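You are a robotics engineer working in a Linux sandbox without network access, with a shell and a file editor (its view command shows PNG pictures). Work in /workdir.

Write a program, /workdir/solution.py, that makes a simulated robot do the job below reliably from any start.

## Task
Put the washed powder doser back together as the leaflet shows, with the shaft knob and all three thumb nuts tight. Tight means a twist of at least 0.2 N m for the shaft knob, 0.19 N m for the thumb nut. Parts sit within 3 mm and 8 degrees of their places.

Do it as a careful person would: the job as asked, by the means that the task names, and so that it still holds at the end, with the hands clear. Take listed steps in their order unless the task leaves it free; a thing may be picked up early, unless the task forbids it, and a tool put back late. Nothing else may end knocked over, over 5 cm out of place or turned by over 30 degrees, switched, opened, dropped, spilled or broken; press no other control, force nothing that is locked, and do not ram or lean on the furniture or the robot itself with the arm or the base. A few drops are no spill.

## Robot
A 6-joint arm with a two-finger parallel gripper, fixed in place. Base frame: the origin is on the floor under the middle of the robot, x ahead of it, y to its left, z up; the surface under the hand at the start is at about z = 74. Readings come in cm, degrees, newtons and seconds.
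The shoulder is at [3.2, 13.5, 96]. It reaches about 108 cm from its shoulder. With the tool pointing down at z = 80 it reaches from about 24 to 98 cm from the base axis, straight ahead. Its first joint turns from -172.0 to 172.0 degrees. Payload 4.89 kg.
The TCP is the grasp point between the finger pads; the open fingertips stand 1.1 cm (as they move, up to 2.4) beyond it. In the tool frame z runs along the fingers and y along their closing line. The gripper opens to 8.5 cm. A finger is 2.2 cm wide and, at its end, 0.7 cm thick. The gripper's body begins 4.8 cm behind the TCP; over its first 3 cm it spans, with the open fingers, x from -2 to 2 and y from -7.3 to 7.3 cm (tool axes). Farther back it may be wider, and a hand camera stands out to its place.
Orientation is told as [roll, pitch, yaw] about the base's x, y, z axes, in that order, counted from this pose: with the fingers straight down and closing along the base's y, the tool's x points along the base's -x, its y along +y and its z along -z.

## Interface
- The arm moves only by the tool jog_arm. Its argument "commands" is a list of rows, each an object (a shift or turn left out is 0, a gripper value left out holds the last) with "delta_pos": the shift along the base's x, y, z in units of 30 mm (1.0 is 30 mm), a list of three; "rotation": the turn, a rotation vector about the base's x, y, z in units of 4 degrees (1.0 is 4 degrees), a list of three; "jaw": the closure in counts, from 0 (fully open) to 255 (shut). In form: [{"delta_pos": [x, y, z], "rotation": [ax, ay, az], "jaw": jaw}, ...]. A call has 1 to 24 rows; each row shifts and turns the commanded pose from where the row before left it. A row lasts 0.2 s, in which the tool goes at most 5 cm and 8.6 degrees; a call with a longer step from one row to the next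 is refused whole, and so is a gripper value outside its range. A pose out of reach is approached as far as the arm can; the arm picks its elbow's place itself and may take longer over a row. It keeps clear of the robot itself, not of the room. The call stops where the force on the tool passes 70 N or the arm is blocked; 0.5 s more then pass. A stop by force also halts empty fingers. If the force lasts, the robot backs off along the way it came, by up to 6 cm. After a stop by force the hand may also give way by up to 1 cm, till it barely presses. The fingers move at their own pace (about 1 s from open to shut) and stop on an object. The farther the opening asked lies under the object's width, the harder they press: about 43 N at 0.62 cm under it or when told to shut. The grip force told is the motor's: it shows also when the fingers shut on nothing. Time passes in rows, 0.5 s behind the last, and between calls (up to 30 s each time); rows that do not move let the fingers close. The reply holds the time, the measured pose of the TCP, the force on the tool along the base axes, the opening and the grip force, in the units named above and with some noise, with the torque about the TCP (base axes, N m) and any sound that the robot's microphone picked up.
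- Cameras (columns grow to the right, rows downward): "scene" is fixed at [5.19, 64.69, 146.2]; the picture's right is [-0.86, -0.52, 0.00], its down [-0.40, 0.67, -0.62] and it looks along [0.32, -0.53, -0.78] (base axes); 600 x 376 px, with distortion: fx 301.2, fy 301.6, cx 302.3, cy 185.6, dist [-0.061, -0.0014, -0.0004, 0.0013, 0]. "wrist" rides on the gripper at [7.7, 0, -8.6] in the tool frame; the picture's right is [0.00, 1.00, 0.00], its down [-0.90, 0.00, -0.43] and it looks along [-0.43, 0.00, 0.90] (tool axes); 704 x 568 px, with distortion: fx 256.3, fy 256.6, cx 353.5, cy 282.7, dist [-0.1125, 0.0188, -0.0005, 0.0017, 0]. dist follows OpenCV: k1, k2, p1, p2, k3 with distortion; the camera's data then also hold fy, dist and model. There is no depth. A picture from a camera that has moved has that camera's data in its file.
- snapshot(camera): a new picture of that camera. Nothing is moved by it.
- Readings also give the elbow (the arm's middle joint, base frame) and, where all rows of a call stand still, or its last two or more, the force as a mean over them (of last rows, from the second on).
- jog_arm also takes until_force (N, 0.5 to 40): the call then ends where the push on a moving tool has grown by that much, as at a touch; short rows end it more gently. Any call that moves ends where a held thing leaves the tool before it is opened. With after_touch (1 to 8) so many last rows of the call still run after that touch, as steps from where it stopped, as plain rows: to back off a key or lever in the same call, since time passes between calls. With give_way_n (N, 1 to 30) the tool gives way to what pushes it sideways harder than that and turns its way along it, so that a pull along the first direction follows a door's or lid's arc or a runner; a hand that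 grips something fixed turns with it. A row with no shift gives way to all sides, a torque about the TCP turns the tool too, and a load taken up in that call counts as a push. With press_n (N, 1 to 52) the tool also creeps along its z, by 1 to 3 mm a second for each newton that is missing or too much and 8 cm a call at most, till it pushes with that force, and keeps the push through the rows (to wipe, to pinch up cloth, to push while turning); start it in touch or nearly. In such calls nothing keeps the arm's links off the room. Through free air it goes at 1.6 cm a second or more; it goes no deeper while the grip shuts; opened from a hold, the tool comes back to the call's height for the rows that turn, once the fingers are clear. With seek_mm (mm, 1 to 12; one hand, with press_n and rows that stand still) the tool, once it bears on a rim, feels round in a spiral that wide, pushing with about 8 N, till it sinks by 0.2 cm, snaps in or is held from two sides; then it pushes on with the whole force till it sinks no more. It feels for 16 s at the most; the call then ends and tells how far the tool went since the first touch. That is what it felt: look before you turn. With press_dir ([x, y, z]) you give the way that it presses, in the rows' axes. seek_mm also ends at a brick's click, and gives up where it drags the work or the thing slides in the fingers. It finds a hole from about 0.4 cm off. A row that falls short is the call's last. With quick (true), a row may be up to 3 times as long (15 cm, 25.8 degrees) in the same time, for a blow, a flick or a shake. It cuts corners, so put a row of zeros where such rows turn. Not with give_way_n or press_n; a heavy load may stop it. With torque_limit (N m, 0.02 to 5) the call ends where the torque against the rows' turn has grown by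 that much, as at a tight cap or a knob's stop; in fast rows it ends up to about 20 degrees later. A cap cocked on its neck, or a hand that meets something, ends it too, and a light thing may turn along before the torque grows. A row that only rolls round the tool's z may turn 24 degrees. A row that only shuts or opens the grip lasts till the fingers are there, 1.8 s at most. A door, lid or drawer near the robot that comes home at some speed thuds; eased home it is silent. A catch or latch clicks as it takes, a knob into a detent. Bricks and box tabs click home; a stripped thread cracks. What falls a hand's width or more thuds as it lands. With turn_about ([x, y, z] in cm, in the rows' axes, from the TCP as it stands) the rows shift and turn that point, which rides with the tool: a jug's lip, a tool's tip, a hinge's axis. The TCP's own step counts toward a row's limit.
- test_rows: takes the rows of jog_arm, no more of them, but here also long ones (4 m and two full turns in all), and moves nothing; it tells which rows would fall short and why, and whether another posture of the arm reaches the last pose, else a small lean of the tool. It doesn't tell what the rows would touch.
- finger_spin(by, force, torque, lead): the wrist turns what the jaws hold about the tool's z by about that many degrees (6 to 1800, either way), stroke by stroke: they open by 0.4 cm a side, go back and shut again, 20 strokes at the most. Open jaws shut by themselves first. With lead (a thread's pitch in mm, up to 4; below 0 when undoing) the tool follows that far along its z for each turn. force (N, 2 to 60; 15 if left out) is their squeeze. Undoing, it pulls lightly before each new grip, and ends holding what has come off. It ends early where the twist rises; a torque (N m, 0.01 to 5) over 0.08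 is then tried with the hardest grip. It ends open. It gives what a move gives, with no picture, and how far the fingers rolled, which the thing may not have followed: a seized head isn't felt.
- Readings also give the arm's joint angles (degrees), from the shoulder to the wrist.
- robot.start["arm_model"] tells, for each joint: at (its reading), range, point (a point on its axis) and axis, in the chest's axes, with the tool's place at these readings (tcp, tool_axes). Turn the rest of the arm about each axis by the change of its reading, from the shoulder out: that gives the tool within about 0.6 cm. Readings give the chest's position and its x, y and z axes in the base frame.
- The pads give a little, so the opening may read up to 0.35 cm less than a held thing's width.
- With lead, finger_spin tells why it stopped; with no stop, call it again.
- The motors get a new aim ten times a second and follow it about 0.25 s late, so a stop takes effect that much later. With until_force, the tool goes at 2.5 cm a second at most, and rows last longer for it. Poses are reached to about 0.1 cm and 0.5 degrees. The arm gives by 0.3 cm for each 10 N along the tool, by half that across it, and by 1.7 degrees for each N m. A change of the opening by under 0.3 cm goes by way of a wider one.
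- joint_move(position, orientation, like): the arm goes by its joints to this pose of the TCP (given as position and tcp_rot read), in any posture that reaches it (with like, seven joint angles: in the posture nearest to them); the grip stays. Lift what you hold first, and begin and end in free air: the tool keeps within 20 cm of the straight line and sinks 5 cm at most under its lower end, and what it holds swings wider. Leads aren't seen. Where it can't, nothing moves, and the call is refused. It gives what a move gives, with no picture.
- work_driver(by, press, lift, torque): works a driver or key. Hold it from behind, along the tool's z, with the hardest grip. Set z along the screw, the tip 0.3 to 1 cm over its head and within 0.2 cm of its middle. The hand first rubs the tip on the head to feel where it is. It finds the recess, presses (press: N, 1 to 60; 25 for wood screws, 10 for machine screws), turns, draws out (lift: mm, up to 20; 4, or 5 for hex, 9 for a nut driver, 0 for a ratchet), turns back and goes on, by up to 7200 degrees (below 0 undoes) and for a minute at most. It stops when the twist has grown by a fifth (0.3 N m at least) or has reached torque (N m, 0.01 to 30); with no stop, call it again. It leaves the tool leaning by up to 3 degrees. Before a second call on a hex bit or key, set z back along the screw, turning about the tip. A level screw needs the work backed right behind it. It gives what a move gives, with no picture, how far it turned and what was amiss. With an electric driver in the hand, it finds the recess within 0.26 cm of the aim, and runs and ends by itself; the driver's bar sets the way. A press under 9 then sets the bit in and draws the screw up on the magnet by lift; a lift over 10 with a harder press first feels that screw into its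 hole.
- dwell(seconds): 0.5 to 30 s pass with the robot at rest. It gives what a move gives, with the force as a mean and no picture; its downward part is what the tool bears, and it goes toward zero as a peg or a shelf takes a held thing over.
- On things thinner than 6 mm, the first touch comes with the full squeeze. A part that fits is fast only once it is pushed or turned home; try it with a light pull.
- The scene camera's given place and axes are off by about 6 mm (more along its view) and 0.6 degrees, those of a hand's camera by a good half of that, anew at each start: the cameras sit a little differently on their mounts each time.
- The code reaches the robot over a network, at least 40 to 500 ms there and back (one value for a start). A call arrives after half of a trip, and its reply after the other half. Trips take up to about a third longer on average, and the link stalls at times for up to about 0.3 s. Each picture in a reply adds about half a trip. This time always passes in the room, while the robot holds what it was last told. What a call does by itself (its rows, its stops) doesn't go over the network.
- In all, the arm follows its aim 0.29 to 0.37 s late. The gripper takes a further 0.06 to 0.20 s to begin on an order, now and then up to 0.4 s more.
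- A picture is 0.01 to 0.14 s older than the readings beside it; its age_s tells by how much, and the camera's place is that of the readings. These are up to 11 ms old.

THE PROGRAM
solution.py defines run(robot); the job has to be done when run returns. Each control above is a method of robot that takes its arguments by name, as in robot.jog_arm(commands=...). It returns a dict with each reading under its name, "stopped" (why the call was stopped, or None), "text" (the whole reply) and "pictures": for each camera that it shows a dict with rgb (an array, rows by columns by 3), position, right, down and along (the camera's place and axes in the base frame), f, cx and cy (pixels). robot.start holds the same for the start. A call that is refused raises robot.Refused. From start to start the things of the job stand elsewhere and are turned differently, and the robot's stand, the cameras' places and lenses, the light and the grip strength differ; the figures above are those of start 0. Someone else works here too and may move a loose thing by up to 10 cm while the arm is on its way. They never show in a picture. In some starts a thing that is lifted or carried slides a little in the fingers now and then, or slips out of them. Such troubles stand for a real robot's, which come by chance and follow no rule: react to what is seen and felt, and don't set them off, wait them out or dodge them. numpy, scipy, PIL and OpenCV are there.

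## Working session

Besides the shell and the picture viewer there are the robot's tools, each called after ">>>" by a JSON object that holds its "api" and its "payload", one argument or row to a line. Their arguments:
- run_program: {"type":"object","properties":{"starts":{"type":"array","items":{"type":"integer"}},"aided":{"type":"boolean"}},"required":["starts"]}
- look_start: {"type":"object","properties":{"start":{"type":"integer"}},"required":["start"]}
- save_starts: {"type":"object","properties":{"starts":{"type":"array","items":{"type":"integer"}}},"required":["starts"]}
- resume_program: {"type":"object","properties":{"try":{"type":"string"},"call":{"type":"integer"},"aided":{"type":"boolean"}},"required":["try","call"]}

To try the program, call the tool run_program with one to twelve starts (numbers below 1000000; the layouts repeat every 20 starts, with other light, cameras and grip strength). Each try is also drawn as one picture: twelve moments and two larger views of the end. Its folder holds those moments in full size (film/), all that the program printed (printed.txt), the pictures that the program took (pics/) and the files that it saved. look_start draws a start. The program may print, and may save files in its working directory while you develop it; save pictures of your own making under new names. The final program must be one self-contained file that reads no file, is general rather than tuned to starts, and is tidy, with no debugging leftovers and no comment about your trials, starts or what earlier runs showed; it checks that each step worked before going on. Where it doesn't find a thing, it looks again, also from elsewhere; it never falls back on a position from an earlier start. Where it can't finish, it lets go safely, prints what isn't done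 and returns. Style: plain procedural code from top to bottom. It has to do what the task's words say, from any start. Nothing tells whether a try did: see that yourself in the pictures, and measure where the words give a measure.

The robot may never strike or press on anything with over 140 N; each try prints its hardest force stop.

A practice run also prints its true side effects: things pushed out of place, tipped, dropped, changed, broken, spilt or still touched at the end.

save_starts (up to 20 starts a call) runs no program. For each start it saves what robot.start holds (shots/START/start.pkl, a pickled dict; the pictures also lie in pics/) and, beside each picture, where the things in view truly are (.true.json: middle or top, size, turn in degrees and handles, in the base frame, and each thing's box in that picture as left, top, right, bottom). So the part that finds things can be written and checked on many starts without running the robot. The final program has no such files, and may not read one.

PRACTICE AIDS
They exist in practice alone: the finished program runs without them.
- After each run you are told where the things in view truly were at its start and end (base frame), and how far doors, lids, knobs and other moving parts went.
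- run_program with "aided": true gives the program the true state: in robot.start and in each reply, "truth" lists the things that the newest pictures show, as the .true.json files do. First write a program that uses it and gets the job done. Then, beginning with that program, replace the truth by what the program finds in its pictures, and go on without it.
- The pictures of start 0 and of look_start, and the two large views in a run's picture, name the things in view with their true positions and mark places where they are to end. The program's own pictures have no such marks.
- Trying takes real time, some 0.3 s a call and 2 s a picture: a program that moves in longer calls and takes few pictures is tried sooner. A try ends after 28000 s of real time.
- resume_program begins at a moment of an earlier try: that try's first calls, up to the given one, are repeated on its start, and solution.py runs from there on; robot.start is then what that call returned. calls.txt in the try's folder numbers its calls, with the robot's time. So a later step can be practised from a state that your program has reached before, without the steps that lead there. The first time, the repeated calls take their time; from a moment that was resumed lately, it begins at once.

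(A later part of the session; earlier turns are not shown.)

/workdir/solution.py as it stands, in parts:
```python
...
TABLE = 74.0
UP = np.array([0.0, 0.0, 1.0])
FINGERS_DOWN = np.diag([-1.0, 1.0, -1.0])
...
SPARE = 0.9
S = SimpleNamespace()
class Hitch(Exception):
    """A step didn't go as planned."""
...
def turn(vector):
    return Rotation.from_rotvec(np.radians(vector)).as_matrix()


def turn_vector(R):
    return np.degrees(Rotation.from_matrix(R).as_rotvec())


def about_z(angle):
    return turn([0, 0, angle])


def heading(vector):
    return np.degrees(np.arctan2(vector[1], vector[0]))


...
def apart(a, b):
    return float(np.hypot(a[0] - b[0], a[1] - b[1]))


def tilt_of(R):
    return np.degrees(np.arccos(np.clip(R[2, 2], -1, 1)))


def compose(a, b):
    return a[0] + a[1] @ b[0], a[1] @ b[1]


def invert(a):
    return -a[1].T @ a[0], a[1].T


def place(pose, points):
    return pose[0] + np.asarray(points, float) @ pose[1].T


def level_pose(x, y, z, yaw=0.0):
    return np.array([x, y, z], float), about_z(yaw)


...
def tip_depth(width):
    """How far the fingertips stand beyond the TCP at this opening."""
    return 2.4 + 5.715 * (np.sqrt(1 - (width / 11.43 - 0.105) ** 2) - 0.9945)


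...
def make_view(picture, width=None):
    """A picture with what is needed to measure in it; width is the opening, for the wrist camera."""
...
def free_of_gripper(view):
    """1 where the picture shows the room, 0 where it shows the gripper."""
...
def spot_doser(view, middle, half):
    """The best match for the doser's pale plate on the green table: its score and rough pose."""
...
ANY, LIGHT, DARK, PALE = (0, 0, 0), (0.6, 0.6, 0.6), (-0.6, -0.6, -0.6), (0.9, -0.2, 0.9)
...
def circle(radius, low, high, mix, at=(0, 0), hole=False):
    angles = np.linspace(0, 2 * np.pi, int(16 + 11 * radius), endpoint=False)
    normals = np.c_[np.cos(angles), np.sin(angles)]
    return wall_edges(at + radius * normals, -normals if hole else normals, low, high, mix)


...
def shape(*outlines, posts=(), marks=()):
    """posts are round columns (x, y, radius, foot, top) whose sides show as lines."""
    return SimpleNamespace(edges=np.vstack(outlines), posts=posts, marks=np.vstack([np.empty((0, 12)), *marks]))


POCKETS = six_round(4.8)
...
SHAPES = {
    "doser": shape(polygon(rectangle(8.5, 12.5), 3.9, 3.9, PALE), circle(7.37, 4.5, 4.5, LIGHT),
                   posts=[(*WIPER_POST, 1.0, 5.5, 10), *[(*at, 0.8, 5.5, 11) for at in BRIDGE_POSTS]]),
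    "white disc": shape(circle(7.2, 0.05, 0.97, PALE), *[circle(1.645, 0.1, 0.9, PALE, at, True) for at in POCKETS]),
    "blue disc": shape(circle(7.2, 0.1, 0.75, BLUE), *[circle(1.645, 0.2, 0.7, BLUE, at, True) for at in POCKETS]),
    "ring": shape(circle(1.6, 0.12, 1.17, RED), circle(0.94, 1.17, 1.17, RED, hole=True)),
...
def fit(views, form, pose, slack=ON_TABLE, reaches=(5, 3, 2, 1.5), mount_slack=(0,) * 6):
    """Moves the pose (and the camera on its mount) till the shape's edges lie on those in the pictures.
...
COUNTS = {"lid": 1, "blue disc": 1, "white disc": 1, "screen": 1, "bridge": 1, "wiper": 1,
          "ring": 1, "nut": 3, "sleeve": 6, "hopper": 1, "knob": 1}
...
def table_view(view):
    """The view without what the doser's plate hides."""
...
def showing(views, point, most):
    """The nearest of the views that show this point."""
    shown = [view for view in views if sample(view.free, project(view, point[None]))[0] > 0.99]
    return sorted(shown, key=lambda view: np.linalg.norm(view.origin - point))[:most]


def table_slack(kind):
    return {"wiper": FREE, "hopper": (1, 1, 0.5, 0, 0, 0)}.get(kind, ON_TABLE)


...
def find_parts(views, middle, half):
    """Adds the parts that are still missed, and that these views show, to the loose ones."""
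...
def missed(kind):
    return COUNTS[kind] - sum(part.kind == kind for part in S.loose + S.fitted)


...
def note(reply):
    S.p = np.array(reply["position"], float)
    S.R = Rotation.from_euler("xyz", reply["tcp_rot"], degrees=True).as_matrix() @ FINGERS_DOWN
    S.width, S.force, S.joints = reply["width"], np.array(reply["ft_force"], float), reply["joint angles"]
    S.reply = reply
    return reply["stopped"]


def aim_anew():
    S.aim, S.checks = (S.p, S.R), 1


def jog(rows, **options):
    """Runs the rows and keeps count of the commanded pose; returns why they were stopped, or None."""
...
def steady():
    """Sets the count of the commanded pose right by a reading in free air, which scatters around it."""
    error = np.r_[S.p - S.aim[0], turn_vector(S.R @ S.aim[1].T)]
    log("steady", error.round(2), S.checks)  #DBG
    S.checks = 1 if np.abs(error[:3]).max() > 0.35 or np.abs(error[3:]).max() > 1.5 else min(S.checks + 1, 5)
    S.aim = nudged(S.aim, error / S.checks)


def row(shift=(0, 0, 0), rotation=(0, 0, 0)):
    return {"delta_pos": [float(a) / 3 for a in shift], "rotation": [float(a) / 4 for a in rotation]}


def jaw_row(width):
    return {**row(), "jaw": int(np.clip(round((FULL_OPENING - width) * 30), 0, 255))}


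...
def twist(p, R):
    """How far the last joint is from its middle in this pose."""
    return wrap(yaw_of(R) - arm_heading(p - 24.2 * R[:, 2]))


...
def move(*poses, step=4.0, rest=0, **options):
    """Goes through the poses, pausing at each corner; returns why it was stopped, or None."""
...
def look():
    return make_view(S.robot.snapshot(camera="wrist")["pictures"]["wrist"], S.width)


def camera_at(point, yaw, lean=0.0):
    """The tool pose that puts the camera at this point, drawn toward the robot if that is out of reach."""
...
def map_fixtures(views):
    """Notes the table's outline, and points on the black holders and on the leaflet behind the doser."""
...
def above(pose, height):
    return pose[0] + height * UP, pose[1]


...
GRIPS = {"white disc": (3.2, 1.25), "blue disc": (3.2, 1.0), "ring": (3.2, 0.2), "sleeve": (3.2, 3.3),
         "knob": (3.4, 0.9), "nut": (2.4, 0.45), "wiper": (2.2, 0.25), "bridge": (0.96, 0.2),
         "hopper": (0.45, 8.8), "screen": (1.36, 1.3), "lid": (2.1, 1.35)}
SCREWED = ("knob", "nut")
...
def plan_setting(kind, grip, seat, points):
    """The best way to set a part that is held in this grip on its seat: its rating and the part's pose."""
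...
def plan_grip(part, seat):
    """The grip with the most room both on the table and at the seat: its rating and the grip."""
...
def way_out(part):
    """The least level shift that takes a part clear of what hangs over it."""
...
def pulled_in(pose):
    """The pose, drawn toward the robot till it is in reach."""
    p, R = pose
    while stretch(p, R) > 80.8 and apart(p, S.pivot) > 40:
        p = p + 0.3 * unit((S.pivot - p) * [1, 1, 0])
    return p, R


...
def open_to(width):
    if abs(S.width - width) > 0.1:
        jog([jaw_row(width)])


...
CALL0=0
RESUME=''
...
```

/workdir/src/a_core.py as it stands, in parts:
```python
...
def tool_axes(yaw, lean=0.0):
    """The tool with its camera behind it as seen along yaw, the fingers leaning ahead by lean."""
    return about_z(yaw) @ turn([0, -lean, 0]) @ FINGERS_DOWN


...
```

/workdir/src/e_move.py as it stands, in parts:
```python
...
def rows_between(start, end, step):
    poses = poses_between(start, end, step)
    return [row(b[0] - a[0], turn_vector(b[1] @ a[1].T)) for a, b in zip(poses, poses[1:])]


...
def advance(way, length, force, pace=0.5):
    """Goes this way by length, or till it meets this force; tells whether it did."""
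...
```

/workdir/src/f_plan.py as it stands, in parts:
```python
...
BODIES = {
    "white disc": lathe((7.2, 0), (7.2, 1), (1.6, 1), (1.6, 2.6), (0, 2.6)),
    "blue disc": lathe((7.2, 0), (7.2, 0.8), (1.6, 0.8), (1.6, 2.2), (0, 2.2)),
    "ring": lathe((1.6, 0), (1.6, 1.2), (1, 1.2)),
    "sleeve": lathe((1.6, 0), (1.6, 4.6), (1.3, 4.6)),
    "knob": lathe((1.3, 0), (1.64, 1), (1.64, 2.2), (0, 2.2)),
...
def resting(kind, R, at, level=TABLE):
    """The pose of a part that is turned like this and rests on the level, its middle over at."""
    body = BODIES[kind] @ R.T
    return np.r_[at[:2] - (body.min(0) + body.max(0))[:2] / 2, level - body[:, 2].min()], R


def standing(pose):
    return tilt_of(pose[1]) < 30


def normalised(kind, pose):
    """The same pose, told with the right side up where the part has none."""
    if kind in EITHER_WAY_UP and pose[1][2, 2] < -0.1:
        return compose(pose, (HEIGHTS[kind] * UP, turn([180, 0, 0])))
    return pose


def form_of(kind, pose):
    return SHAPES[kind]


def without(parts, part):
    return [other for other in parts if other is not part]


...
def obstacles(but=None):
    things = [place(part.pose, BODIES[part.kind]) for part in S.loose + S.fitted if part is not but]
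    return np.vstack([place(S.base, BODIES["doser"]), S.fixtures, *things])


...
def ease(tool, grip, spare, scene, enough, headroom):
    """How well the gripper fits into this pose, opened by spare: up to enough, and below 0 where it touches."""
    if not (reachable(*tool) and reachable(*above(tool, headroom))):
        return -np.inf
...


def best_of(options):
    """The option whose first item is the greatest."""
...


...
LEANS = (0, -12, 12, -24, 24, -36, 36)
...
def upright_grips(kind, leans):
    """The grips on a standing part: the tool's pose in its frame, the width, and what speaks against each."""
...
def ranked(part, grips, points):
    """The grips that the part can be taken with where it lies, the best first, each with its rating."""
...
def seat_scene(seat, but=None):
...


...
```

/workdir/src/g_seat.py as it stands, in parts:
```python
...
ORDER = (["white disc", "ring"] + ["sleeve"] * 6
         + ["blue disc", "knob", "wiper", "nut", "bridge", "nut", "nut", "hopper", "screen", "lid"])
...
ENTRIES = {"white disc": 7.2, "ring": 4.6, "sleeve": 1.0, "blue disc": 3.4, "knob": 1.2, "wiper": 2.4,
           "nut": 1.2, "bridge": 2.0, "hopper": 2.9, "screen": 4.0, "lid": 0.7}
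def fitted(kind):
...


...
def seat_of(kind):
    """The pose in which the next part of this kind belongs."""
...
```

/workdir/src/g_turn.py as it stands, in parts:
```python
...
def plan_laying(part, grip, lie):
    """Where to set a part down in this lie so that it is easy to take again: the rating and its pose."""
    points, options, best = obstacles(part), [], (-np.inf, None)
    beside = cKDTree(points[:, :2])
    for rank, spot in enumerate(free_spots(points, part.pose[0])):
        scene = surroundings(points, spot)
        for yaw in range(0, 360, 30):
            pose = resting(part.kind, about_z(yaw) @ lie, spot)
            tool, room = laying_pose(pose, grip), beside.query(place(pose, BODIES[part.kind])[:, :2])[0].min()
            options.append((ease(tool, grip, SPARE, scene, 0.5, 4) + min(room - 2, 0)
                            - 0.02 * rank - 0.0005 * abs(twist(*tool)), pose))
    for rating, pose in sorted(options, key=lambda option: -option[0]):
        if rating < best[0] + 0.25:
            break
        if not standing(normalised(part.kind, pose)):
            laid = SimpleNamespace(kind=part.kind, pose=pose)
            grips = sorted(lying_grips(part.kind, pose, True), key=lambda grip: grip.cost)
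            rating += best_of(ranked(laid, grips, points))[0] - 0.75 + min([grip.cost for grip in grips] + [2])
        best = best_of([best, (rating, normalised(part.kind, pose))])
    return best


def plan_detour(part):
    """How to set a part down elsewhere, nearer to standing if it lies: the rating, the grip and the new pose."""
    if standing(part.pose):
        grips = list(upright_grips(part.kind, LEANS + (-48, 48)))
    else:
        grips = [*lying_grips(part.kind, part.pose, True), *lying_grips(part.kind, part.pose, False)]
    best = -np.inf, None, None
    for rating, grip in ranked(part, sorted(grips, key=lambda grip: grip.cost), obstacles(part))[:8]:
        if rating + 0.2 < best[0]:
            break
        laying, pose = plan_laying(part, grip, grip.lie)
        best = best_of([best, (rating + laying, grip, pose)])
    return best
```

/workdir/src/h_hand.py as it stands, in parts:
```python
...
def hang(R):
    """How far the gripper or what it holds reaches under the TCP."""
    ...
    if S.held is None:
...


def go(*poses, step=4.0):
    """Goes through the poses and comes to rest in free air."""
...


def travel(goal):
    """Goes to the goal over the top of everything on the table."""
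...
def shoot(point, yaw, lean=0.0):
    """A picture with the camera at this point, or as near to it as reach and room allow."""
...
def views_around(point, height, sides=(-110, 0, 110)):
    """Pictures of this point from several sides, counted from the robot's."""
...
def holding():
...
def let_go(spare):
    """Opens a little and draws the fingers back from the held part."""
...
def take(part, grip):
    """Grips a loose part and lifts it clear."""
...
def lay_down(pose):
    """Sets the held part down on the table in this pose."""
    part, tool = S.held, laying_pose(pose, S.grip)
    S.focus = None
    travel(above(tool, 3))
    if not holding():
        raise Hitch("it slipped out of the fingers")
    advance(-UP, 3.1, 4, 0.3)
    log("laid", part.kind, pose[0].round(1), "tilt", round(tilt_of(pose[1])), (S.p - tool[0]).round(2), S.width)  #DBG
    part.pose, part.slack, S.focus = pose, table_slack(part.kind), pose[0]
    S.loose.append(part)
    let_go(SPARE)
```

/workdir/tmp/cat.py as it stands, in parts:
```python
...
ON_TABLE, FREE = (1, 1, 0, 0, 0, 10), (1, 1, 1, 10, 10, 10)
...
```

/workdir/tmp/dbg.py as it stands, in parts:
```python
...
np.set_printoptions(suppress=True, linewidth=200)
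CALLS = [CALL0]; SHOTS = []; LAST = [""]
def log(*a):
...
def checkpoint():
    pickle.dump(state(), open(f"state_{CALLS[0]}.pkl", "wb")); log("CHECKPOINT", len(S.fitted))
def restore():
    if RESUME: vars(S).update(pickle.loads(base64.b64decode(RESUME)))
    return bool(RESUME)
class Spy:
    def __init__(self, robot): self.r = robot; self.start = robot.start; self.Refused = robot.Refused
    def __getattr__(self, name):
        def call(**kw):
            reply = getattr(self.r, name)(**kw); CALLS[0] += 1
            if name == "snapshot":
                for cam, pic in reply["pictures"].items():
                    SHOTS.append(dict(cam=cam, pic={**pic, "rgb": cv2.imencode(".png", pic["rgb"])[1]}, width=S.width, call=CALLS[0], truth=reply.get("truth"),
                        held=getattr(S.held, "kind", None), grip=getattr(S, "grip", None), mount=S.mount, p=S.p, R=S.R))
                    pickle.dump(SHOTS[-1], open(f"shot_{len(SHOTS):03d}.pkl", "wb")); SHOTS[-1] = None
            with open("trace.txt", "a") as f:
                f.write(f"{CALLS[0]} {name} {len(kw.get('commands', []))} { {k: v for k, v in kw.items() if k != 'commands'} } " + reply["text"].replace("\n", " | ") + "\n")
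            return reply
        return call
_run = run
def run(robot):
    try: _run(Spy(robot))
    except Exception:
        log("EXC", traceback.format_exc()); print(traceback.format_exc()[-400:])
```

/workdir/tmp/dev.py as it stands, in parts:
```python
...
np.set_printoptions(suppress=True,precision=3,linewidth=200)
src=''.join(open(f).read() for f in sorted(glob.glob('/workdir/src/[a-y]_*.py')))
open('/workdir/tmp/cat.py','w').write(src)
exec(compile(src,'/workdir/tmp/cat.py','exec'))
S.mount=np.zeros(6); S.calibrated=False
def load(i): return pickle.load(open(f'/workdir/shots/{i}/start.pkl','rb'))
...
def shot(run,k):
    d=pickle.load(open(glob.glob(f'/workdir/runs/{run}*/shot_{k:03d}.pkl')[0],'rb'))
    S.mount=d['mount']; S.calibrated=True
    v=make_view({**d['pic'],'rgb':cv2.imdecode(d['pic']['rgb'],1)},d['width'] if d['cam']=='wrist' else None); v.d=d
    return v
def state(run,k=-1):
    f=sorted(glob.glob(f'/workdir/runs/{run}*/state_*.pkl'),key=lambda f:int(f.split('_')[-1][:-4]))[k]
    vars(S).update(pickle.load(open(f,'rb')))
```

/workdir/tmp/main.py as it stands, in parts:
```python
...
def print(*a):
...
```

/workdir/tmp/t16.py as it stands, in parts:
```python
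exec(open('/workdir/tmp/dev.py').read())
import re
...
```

```bash
cd /workdir; python3 - <<'P'
s=open('/workdir/src/g_turn.py').read()
s=s.replace("best = best_of([best, (rating, normalised(part.kind, pose))])","best = best_of([best, (rating, pose)])")
open('/workdir/src/g_turn.py','w').write(s)
s=open('/workdir/src/h_hand.py').read()
s=s.replace("part.pose, part.slack, S.focus = pose, table_slack(part.kind), pose[0]","part.pose, part.slack, S.focus = normalised(part.kind, pose), table_slack(part.kind), pose[0]")
open('/workdir/src/h_hand.py','w').write(s)
s=open('/workdir/src/g_seat.py').read()
open('/workdir/src/g_seat.py','w').write(s.rstrip('\n')+'\n\n\n')
P
cat > src/k_fit.py <<'P'
# ---------------------------------------------------------------- screwing

TIGHT = {"knob": 0.2, "nut": 0.19}
PITCH = 0.125


def roll_rows(angle, pace):
    """Rows that turn the tool about its own axis, clockwise from above."""
    count = max(1, int(np.ceil(abs(angle) / pace)))
    return [row(rotation=S.aim[1][:, 2] * angle / count)] * count


def start_thread(seat):
    """Turns the held knob or nut onto its stud; a light pull tells whether the thread has taken it."""
    move(above(S.aim, -0.05))
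    grip, angle = compose(invert(seat), S.aim), min(300, twist(*S.aim) + 155)
    poses = [compose(compose(seat, level_pose(0, 0, 0, -a)), grip) for a in np.linspace(0, angle, int(angle / 8) + 2)]
    stopped = jog([row(b[0] - a[0], turn_vector(b[1] @ a[1].T)) for a, b in zip(poses, poses[1:])] + [row()] * 2)
    log("first turn", stopped, round(angle), S.force, S.reply["wrist_torque"], S.width)  #DBG
    return not stopped and advance(UP, 0.6, 4, 0.1) and holding()


def regrip(part, level):
    """Opens, turns back and takes a new hold of a knob or nut that stands this high over its seat."""
    width, height = GRIPS[part.kind]
    jog([jaw_row(width + 1.1)] + roll_rows(twist(*S.aim) - 160, 23) + [row()] * 2)
    steady()
    p, R = compose(part.pose, ((height + tip_depth(width)) * UP, FINGERS_DOWN))
    move((p + level * UP, R @ about_z(twist(p, R) - 160)), step=0.5)
    jog([jaw_row(0)])
    if abs(S.width - width) > 0.5:
        open_to(width + 1.1)
        move(above(S.aim, 5), step=1.5)
        S.fitted = without(S.fitted, part)
        raise Hitch("it came off its stud")


def torque_now(readings=1):
    """The twist with which the held thing resists the tool's turn, as a mean of so many readings."""
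    torques = [S.reply["wrist_torque"]] + [S.robot.dwell(seconds=0.5)["wrist_torque"] for _ in range(readings - 1)]
    return -np.mean(torques, 0) @ S.R[:, 2]


def tighten(part, level):
    """Turns on in small steps till the part is well over tight or the fingers slip; returns the greatest twist."""
    greatest, slipped = 0, 0
    for count in range(60):
        if twist(*S.aim) < -155:
            regrip(part, level)
        jog(roll_rows(3, 3) + [row()])
        first = torque_now()  #DBG
        greatest = max(greatest, torque_now(4 if torque_now() > max(greatest, 0.1) else 1))
        log("step", round(first, 2), round(greatest, 3), S.width, round(twist(*S.aim)), S.reply.get("heard", ""))  #DBG
        slipped += 3 * (greatest > 0.13)
        if greatest > TIGHT[part.kind] + (0.03 if slipped > 40 else 0.08) or slipped > 110 or count > 20 and not slipped:
            break
    return greatest


def screw_down(part, level):
    """Runs a started knob or nut down its thread, stroke by stroke, and tightens it."""
    greatest, turned, tries = 0, 300, 0
    while greatest < TIGHT[part.kind] + 0.02 and tries < 3 and turned < 5000:
        regrip(part, level)
        start = twist(*S.aim)
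        stopped = jog(roll_rows(315, 15) + [row()] * 2, torque_limit=0.12)
        stroke = start - twist(*S.aim)
        turned, level = turned + stroke + 1, max(0, level - PITCH * stroke / 360)
        log("stroke", bool(stopped), round(turned), round(level, 2), S.force, S.reply["wrist_torque"], S.width, S.reply["finger_force"])  #DBG
        if stopped or turned > 3000:
            greatest = tighten(part, level)
            tries += greatest > 0.13
    open_to(GRIPS[part.kind][0] + 1.1)
    go(pulled_in(above(S.aim, 7)), step=1.5)
    part.twist = greatest
    log("screwed", part.kind, round(greatest, 3), round(turned))  #DBG


# ---------------------------------------------------------------- fitting a part

SEATED = {**SHAPES, "screen": shape(circle(0.68, 3, 3, LIGHT), circle(4.2, 0.5, 0.5, DARK))}


def measure_in_hand(view, trusted):
    """Measures the held part in the fingers, and notes its new place there if it has slid."""
    origin, axes = compose(invert(view.tool), (view.origin, view.axes))
    views = [SimpleNamespace(**{**vars(view), "origin": origin, "axes": axes})]
    form, held = SHAPES[S.held.kind], invert(S.grip.pose)
    fits = [fit(views, form, held, (0.3, 0.3, 0.3, 0, 3, 3), (7, 4, 2.5, 1.5))]
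    if fits[0][2] < 0.55:
        pads = (tip_depth(S.width) - 0.5) * UP
        for x, z, pitch in product((-0.5, 0, 0.5), (0, 0.6), (-10, 0, 10)):
            slid = compose((pads + (x, 0, z) - turn([0, pitch, 0]) @ pads, turn([0, pitch, 0])), held)
            fits.append(fit(views, form, slid, (0.3, 0.1, 0.3, 0, 6, 1), (7, 4, 2.5, 1.5)))
    pose, _, support, _ = max(fits, key=lambda result: result[2] + 0.15 * (result is fits[0]))
    change = np.r_[pose[0] - held[0], turn_vector(pose[1] @ held[1].T)]
    slid = (np.abs(change) > (0.12, 0.15, 0.35, 3.5, 3.5, 1.2)).any()
    log("in hand", change.round(2), round(support, 2), "w", S.width, "SLID" * int(slid))  #DBG
    if support > 0.45 and (trusted or slid):
        S.grip.pose = invert(pose)


def measure_stack(view):
    """Measures how the white disc is turned, by its empty pockets and the sleeves in the others."""
    disc, filled = fitted("white disc")[0], len(fitted("sleeve"))
    form = shape(*[circle(1.645, 0.1, 0.9, PALE, at, True) for at in POCKETS[filled:]],
                 *[circle(radius, 4.57, 4.57, LIGHT, at, radius < 1.5)
                   for at in POCKETS[:filled] for radius in (1.6, 1.37)])
    pose, _, support, _ = fit([view], form, disc.pose, (0.1, 0.1, 0, 0, 0, 3))
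    log("stack", place(invert(S.base), pose[0]).round(2), round(heading(pose[1][:, 0]) - heading(S.base[1][:, 0]), 2), round(support, 2))  #DBG
    if support > 0.4:
        disc.pose = disc.pose[0], pose[1]


def push_home(kind, tool):
    """Lowers the held part onto its seat, more firmly and feeling round where it snags; tells whether it got there."""
    met = advance(-UP, S.aim[0][2] - tool[0][2] + 0.7, 6 if kind == "wiper" else 8, 0.3)
    log("lowered", met, (S.p - tool[0]).round(2), S.force, S.reply["wrist_torque"])  #DBG
    if S.p[2] - tool[0][2] > (0.5 if kind == "wiper" else 0.2):
        met = advance(-UP, S.p[2] - tool[0][2] + 0.8, 9 if kind == "wiper" else 16, 0.15)
        log("pushed", met, (S.p - tool[0]).round(2), S.force, S.reply["wrist_torque"])  #DBG
    if S.p[2] - tool[0][2] > 0.5 and holding():
        jog([row()] * 3, press_n=9 if kind == "wiper" else 12, seek_mm=3, press_dir=[0, 0, -1])
        log("seek", (S.p - tool[0]).round(2), turn_vector(S.R @ tool[1].T).round(1), S.force)  #DBG
        met = advance(-UP, max(0, S.p[2] - tool[0][2]) + 0.8, 8, 0.15)
        log("pushed", met, (S.p - tool[0]).round(2), S.force, S.reply["wrist_torque"])  #DBG
    return met and holding() and S.p[2] - tool[0][2] < 0.5


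def is_seated(part):
    """Looks whether a part sits where it belongs; a poor picture is followed by others from the side."""
    views = [look()]
    for _ in range(2):
        pose, _, support, _ = fit(views, SEATED[part.kind], part.pose, (0.3, 0.3, 0.3, 0, 0, 3), (7, 4, 2.5, 1.5))
        shift = pose[0] - part.pose[0]
        log("seated", shift.round(2), turn_vector(pose[1] @ part.pose[1].T).round(2), round(support, 2))  #DBG
        if support > 0.25 and np.hypot(*shift[:2]) < 0.3 and shift[2] < 0.5:
            if part.kind in ("white disc", "ring", "sleeve"):
                measure_stack(views[0])
            return True
        views = views_around(part.pose[0] + UP, 18, (-70, 70)) if len(views) == 1 else views
    return False


def put(seat):
    """Fits the held part on its seat."""
    part, kind, scene = S.held, S.held.kind, seat_scene(seat)
    _, pose = plan_setting(kind, S.grip, seat, scene)
    S.focus = None
    for attempt in range(3 if pose else 0):
        travel(above(compose(pose, S.grip.pose), ENTRIES[kind] + 1.6))
        if not holding():
            raise Hitch("it slipped out of the fingers")
        measure_in_hand(look(), kind == "wiper" or attempt > 0)
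        tool = compose(pose, S.grip.pose)
        log("put", kind, attempt, round(ease(tool, S.grip, 0.55, scene, 0.5, ENTRIES[kind]), 2), tool[0].round(2))  #DBG
        if ease(tool, S.grip, 0.55, scene, 0.5, ENTRIES[kind]) < -1.5:
            raise Hitch("it sits badly in the fingers")
        go(above(tool, ENTRIES[kind] + 0.7))
        if kind in SCREWED:
            met = advance(-UP, ENTRIES[kind] + 0.5, 4, 0.3)
            level = S.aim[0][2] - tool[0][2]
            log("touch", met, (S.p - tool[0]).round(2))  #DBG
            if met and holding() and start_thread(pose):
                break
        elif push_home(kind, tool):
            break
        if advance(UP, tool[0][2] + ENTRIES[kind] + 1.6 - S.aim[0][2], 25) and holding():
            let_go(0.55)
            raise Hitch("it jammed on its way in")
    else:
        raise Hitch("it doesn't go onto its seat")
    part.pose, S.focus = seat, seat[0]
    S.fitted.append(part)
    if kind in SCREWED:
        S.held = None
        screw_down(part, np.clip(level - 0.15, 0.4, 0.8))
    else:
        let_go(0.55)
    if not is_seated(part):
        S.fitted = without(S.fitted, part)
        raise Hitch("it doesn't sit where it belongs")


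P
cat > src/j_search.py <<'P'
# ---------------------------------------------------------------- looking for what has moved or fallen

def tour():
    """Pictures of the whole table."""
    stations = (-20, -45), (2, -45), (2, -15), (-20, -15), (-20, 15), (-20, 42), (0, 42), (0, 15)
    return [shoot(place(S.base, (u, v, 32)), heading(S.base[1][:, 0])) for u, v in stations]


def forget_moved(views):
    """Strikes the loose parts off that these views should show and don't."""
    for part in list(S.loose):
        shown = showing([table_view(view) for view in views], part.pose[0] + UP, 3)
        shown = [view for view in shown if apart(view.origin, part.pose[0]) < 32]
        if shown and max(fit([view], form_of(part.kind, part.pose), part.pose, (0.1,) * 3 + (1,) * 3, (2, 1.5))[2]
                         for view in shown) < 0.3:
            log("gone", part.kind, part.pose[0].round(1))  #DBG
            S.loose = without(S.loose, part)


def look_again(views, middle, half):
    forget_moved(views)
    find_parts(views, middle, half)
    log("missed", {kind: missed(kind) for kind in COUNTS if missed(kind)})  #DBG


P
cat > src/z_run.py <<'P'
# ---------------------------------------------------------------- the job

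def find_doser(start):
    """Finds the doser, first in the pictures at the start, else from other places."""
    views = [make_view(start["pictures"]["scene"]), make_view(start["pictures"]["wrist"], S.width)]
    _, base = best_of(spot_doser(view, (55, -10), 62) for view in views)
    move((np.r_[S.p[:2], max(S.p[2], TABLE + 39)], S.R))
    places = [S.pivot + 55 * about_z(bearing)[:, 0] for bearing in (0, -45, 45, -90, 90)]
    for middle in ([base[0]] if base else []) + places:
        bearing = heading(middle - S.pivot)
        go(pulled_in(camera_at(np.r_[middle[:2], TABLE] + about_z(bearing) @ (-12, 0, 47), bearing)))
        view = look()
        score, base = spot_doser(view, middle, 45)
        log("doser", round(score, 2))  #DBG
        if score > 0.4:
            S.base = base if base[1][:, 0] @ (base[0] - S.pivot) > 0 else (base[0], base[1] @ about_z(180))
            return view
    raise Hitch("the doser wasn't found")


def survey(start):
    """Measures the doser, sets the hand camera right by it, and finds the parts and fixtures around it."""
    views = [find_doser(start)] + tour()
    for side, back, lean in ((-110, 4, 0), (-60, 13, 25), (0, 4, 0), (60, 13, 25), (110, 4, 0)):
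        views.append(shoot(place(S.base, about_z(side) @ (-back, 0, 25)), heading(S.base[1][:, 0]) + side, lean))
    S.base, S.mount, support, _ = fit(views, SHAPES["doser"], S.base, (1, 1, 0, 0, 0, 3),
                                      (16, 12, 8, 5, 3, 2, 1.5), (0.5,) * 6)
    log("base", S.base[0].round(2), heading(S.base[1][:, 0]).round(2), S.mount.round(3), round(support, 2))  #DBG
    if support < 0.4:
        raise Hitch("the doser couldn't be measured")
    S.calibrated = True
    for view in views:
        view.free = free_of_gripper(view)
    look_again(views, S.base[0], 66)
    map_fixtures(views)


def regroup():
    """After a hitch: frees the hand, and looks what has become of the things where it happened."""
    jog([row()] * 4)
    if holding():
        _, pose = plan_laying(S.held, S.grip, S.grip.lie)
        lay_down(pose)
    S.held, S.focus = None, np.r_[(S.p if S.focus is None else S.focus)[:2], TABLE]
    look_again(views_around(S.focus, 32), S.focus, 36)


def fit_next(kind):
    """Fits the part of this kind that is easiest to take, or first brings one upright and within reach."""
    if not any(part.kind == kind for part in S.loose):
        look_again(tour(), S.base[0], 66)
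    parts = sorted([part for part in S.loose if part.kind == kind], key=lambda part: apart(part.pose[0], S.base[0]))
    if not parts:
        raise Hitch("it wasn't found")
    seat, best = seat_of(kind), (-np.inf, None, None)
    for part in parts:
        if standing(part.pose) and best[0] < 1:
            best = best_of([best, (*plan_grip(part, seat), part)])
    rating, grip, part = best
    log("plan", kind, round(rating, 2))  #DBG
    if rating < 0:
        detour = best_of((*plan_detour(part), part) for part in parts)
        log("detour", round(detour[0], 2))  #DBG
        if detour[0] - 1 > rating:
            _, grip, pose, part = detour
            take(part, grip)
            lay_down(pose)
            return
    if grip is None:
        S.focus = parts[0].pose[0]
        raise Hitch("there is no way to grip it")
    take(part, grip)
    put(seat)


def install(kind):
    """Keeps at one step of the leaflet till it is done."""
    done, hitches, troubled = len(S.fitted), 0, False
    for _ in range(16):
        try:
            if troubled:
                regroup()
            troubled = False
            fit_next(kind)
        except (Hitch, S.robot.Refused) as hitch:
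            print(f"{kind}: {hitch}")
            log("HITCH", kind, hitch, S.p.round(1), S.width)  #DBG
            hitches, troubled = hitches + 1, True
        if len(S.fitted) > done or hitches > 6:
            break
    if len(S.fitted) == done:
        raise Hitch(f"the {kind} couldn't be fitted")
    if kind in SCREWED and getattr(S.fitted[-1], "twist", 0) < TIGHT[kind]:
        print("NOT TIGHT?")  #DBG
        log("NOT TIGHT")  #DBG


def stand_clear():
    """Sets down what the hand still holds, and raises it well clear."""
    if holding():
        advance(-UP, S.p[2] - TABLE - 3, 4)
        let_go(SPARE)
    S.held = None
    go(pulled_in(above(S.aim, max(0, TABLE + 38 - S.p[2]))))


def run(robot):
    S.robot, S.mount, S.calibrated, S.focus = robot, np.zeros(6), False, None
    S.loose, S.fitted, S.held, S.fixtures = [], [], None, np.empty((0, 3))
    S.pivot = np.add(robot.start["arm_model"]["point"][0], robot.start["chest position"])
    note(robot.start)
    aim_anew()
    try:
        survey(robot.start)
        for kind in ORDER:
            checkpoint()  #DBG
            install(kind)
        print("The doser is assembled.")
    except (Hitch, robot.Refused) as hitch:
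        print(f"Stopped: {hitch}. Not done: {', '.join(ORDER[len(S.fitted):])}.")
    checkpoint()  #DBG
    stand_clear()
P
cat > build.sh <<'P'
#!/bin/bash
# usage: build.sh [extra.py] | build.sh final
cd /workdir
if [ "$1" = final ]; then cat src/*.py | grep -v '#DBG$' > solution.py
else cat src/*.py tmp/dbg.py $1 > solution.py
fi
python3 -m py_compile solution.py
P
python3 - <<'P'
s=open('/workdir/tmp/dbg.py').read()
s=s.replace("CALLS = [CALL0]","CALLS = [0]")
s=s.replace('''def restore():
    if RESUME: vars(S).update(pickle.loads(base64.b64decode(RESUME)))
    return bool(RESUME)
''','')
s=s.replace('grip=getattr(S, "grip", None)','grip=getattr(getattr(S, "grip", None), "pose", None), loose=[(q.kind, q.pose) for q in S.loose], fitted=[(q.kind, q.pose) for q in S.fitted]')
s=s.replace("reply = getattr(self.r, name)(**kw); CALLS[0] += 1","reply = getattr(self.r, name)(**kw); CALLS[0] += 1\n            if reply.get('truth'): TRUTH[:] = reply['truth']")
s=s.replace('LAST = [""]','LAST = [""]; TRUTH = []')
s=s.replace("try: _run(Spy(robot))","try: MAIN[0](Spy(robot))").replace("_run = run\n","MAIN = [run]\n")
open('/workdir/tmp/dbg.py','w').write(s)
s=open('/workdir/tmp/dev.py').read()
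s=s.replace("[a-y]_*.py","*.py").replace("{run}*/shot","{run}/shot").replace("{run}*/state","{run}/state")
s=s.replace("S.mount=np.zeros(6); S.calibrated=False","S.mount=np.zeros(6); S.calibrated=False; S.held=None\ndef log(*a): print(*a)")
open('/workdir/tmp/dev.py','w').write(s)
P
cat > tmp/t11.py <<'P'
exec(open('/workdir/tmp/dev.py').read())
for i in map(int,sys.argv[1:]):
    vars(S).update(pickle.load(open(f'tmp/S{i}.pkl','rb'))); S.held=None
    s=f'start {i}'
    for kind in ORDER:
        t0=time.time(); seat=seat_of(kind)
        for rep in range(4):
            parts=[p for p in S.loose if p.kind==kind]; best=(-np.inf,None,None)
            for p in parts:
                if standing(p.pose) and best[0]<1: best=best_of([best,(*plan_grip(p,seat),p)])
            r,g,p=best
            if r<0:
                d=best_of((*plan_detour(p),p) for p in parts)
                s+=f' | {kind} r{r:.2f} DETOUR {d[0]:.2f}'
                if d[0]-1>r:
                    _,g,pose,p=d
                    s+=f' lean {tilt_of(compose(p.pose,g.pose)[1]@FINGERS_DOWN):.0f}->{tilt_of(compose(pose,g.pose)[1]@FINGERS_DOWN):.0f} to {place(invert(S.base),pose[0]).round(0)} tilt {tilt_of(pose[1]):.0f} c{g.cost:.2f} {time.time()-t0:.1f}s'
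                    p.pose=normalised(kind,pose); continue
            break
        if g is None: s+=f' {kind}:NONE'; p=parts[0]
        else:
            lean=tilt_of(g.pose[1]@FINGERS_DOWN); w=way_out(p)
            if r<0.8 or lean>1 or w.any() or tilt_of(seat[1])>0.1: s+=f' | {kind}: r{r:.2f} lean{lean:.0f} out{np.linalg.norm(w):.1f} seat{tilt_of(seat[1]):.1f} {time.time()-t0:.1f}s'
        p.pose=seat
        S.loose=without(S.loose,p); S.fitted.append(p)
    print(s,flush=True)
P
export OMP_NUM_THREADS=1; (python3 tmp/t11.py 0 1 2 7 8 > tmp/o1.txt 2>&1 &  python3 tmp/t11.py 9 12 13 15 18 > tmp/o2.txt 2>&1; wait); cat tmp/o1.txt tmp/o2.txt
```

```text
start 0 | sleeve: r1.01 lean12 out0.0 seat0.0 13.5s | blue disc: r1.13 lean12 out0.0 seat0.0 1.8s | hopper: r1.25 lean0 out0.8 seat0.0 4.2s | lid: r1.15 lean12 out0.0 seat0.0 1.1s
start 1 | sleeve: r0.99 lean12 out0.0 seat0.0 8.5s
start 2 | sleeve: r1.01 lean12 out0.0 seat0.0 2.0s | knob r-inf DETOUR 1.05 lean 24->24 to [-21.  23.   0.] tilt 0 c0.19 0.4s | bridge: r1.05 lean12 out1.5 seat0.0 0.9s | nut r-inf DETOUR 0.44 lean 48->48 to [-15.  25.   0.] tilt 0 c0.38 6.0s
start 7 | sleeve: r0.93 lean12 out0.0 seat0.0 9.2s | bridge: r0.98 lean24 out1.5 seat0.0 1.0s | lid: r1.15 lean12 out0.0 seat0.0 1.3s
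start 8 | sleeve: r1.02 lean12 out0.0 seat0.0 11.9s | wiper r-inf DETOUR -0.67 lean 31->55 to [  5. -52.   4.] tilt 90 c0.52 2.1s | wiper r-inf DETOUR 1.22 lean 49->55 to [  5. -52.   1.] tilt 14 c0.00 2.9s | bridge: r1.19 lean0 out3.8 seat0.0 0.6s
start 9 | sleeve: r1.10 lean12 out0.0 seat0.0 7.8s | sleeve: r1.00 lean12 out0.0 seat0.0 4.2s | bridge: r1.21 lean0 out3.0 seat0.0 0.3s
start 12 | sleeve: r1.13 lean12 out0.0 seat0.0 1.7s | sleeve: r0.95 lean36 out0.0 seat0.0 0.8s | nut r-0.06 DETOUR 0.41 | nut: r-0.06 lean0 out0.8 seat0.0 6.8s
start 13 | sleeve: r1.01 lean12 out0.0 seat0.0 12.1s | nut r-inf DETOUR 1.15 lean 12->12 to [-6. 37.  0.] tilt 0 c0.10 0.7s
start 15 | sleeve: r0.98 lean12 out0.0 seat0.0 9.9s | bridge: r1.18 lean0 out1.5 seat0.0 0.5s | hopper: r1.24 lean0 out0.8 seat0.0 4.1s
start 18 | ring: r0.20 lean12 out0.8 seat0.0 6.6s | sleeve: r1.12 lean12 out0.0 seat0.0 1.4s | sleeve: r0.99 lean12 out0.0 seat0.0 5.6s | wiper: r0.32 lean24 out0.8 seat0.0 0.5s | bridge r-0.09 DETOUR 1.20 lean 0->0 to [-21. -21.   0.] tilt 0 c0.00 1.8s | bridge r-0.05 DETOUR 1.24 lean 0->0 to [-21. -21.   0.] tilt 0 c0.00 2.7s | bridge r-0.05 DETOUR 1.24 lean 0->0 to [-21. -21.   0.] tilt 0 c0.00 3.5s | bridge r-0.05 DETOUR 1.24 lean 0->0 to [-21. -21.   0.] tilt 0 c0.00 4.4s | bridge: r-0.05 lean0 out0.0 seat0.0 4.4s | nut: r1.18 lean0 out0.0 seat0.5 0.3s | nut r-inf DETOUR 1.15 lean 12->12 to [-13.  30.   0.] tilt 0 c0.10 0.7s | nut: r1.04 lean0 out0.0 seat4.5 3.2s | hopper: r1.06 lean24 out0.0 seat0.0 0.4s | screen: r1.15 lean12 out0.0 seat0.0 1.2s | lid: r1.09 lean12 out0.0 seat0.0 1.5s
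```

```bash
cd /workdir; python3 - <<'P'
s=open('/workdir/src/z_run.py').read()
s=s.replace('''        detour = best_of((*plan_detour(part), part) for part in parts)
''','''        detour = best_of((*plan_detour(part, seat), part) for part in parts)
''')
open('/workdir/src/z_run.py','w').write(s)
s=open('/workdir/src/g_turn.py').read()
s=s.replace("def plan_detour(part):","def plan_detour(part, seat):")
s=s.replace('''        best = best_of([best, (rating + laying, grip, pose)])
    return best
''','''        best = best_of([best, (rating + laying, grip, pose)])
    rating, grip, pose = best
    if grip and standing(part.pose):
        rating = min(rating, plan_grip(SimpleNamespace(kind=part.kind, pose=pose), seat)[0])
    return rating, grip, pose
''')
open('/workdir/src/g_turn.py','w').write(s)
P
sed -i 's/plan_detour(p)/plan_detour(p,seat)/' tmp/t11.py
cat > tmp/x_drop.py <<'P'
NAMES={'white dosing disc':'white disc','blue dosing disc':'blue disc','dosing sleeve':'sleeve','spacer ring':'ring','powder wiper':'wiper','hopper bridge':'bridge','steel hopper':'hopper','lump screen':'screen','hopper lid':'lid','shaft knob':'knob','thumb nut':'nut'}
def begin(robot):
    S.robot, S.mount, S.calibrated, S.focus = robot, np.zeros(6), False, None
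    S.loose, S.fitted, S.held, S.fixtures = [], [], None, np.empty((0, 3))
    S.pivot = np.add(robot.start["arm_model"]["point"][0], robot.start["chest position"])
    note(robot.start); aim_anew(); survey(robot.start); checkpoint()
    return np.random.default_rng(int(abs(S.base[0][0] * 1000)))
def toss(kind, rng, near=15):
    parts = [p for p in S.loose if p.kind == kind and standing(p.pose) and not hasattr(p, "tossed")]
    if not parts: return None
    part = parts[rng.integers(len(parts))]
    rating, grip = best_of(ranked(part, upright_grips(kind, LEANS), obstacles(part)))
    if rating < 0.2: return None
    take(part, grip)
    z = TABLE + 14.7 + hang(S.R) + (8 if kind in ("screen", "lid") else 0)
    move((np.r_[S.aim[0][:2], z], S.aim[1]), step=2.5)
    rows = rows_between(S.aim, (np.r_[S.base[0][:2], z], about_z(rng.uniform(-60, 60)) @ tool_axes(heading(S.base[0] - S.pivot))), 2.5)
    k = int(rng.integers(0, max(1, int((apart(S.p, S.base[0]) - near) / 2.5))))
    rows = rows[:k + 3]
    rows[k] = {**rows[k], "jaw": jaw_row(S.width + 1.5)["jaw"]}
    jog(rows + [row()] * 5)
    S.held = None; S.focus = np.r_[S.p[:2], TABLE]
    log("TOSSED", kind, S.p.round(1))
    return part
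def true_one(kind):
    c = [t for t in TRUTH if NAMES.get(t["name"]) == kind and all(apart(t["centre"], place(p.pose, BODIES[kind]).mean(0)) > 1.5 for p in S.loose + S.fitted if p.kind == kind)]
    return min(c, key=lambda t: apart(t["centre"], S.focus)) if c else None
P
cat tmp/x_drop.py > tmp/x1.py; cat >> tmp/x1.py <<'P'
def harness(robot):
    rng = begin(robot)
    for kind in ["sleeve", "nut", "knob", "ring", "wiper", "sleeve", "nut", "sleeve", "nut", "hopper"] + list(rng.choice(["white disc", "blue disc", "bridge", "screen", "lid"], 2, False)):
        try:
            part = toss(kind, rng, 10)
            if part is None: continue
            checkpoint()
            first = len(SHOTS); t = None
            for side in (-110, 0, 110):
                views_around(S.focus, 32, (side,)); t = true_one(kind) or t
            if t is None: log("LOSTFORGOOD", kind); continue
            views_around(np.array(t["centre"]), 15 + max(t["size"]) * 0.6)
            log("CASE", dict(kind=kind, first=first + 1, focus=S.focus.round(1).tolist(), call=CALLS[0], t={k: v for k, v in t.items() if k != "box"}))
            R = about_z(t["yaw"]) @ turn([0, t["tilt"], 0]) if kind != "wiper" else about_z(t["yaw"])
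            part.pose, part.tossed, part.slack = resting(kind, R, np.array(t["centre"]), t["foot_top_z"][0]), True, FREE
            S.loose.append(part)
        except Hitch as hitch:
            log("HITCH", hitch); S.held = None; go(above(S.aim, 5))
MAIN[0] = harness
P
./build.sh tmp/x1.py
```

```text
(no output)
```

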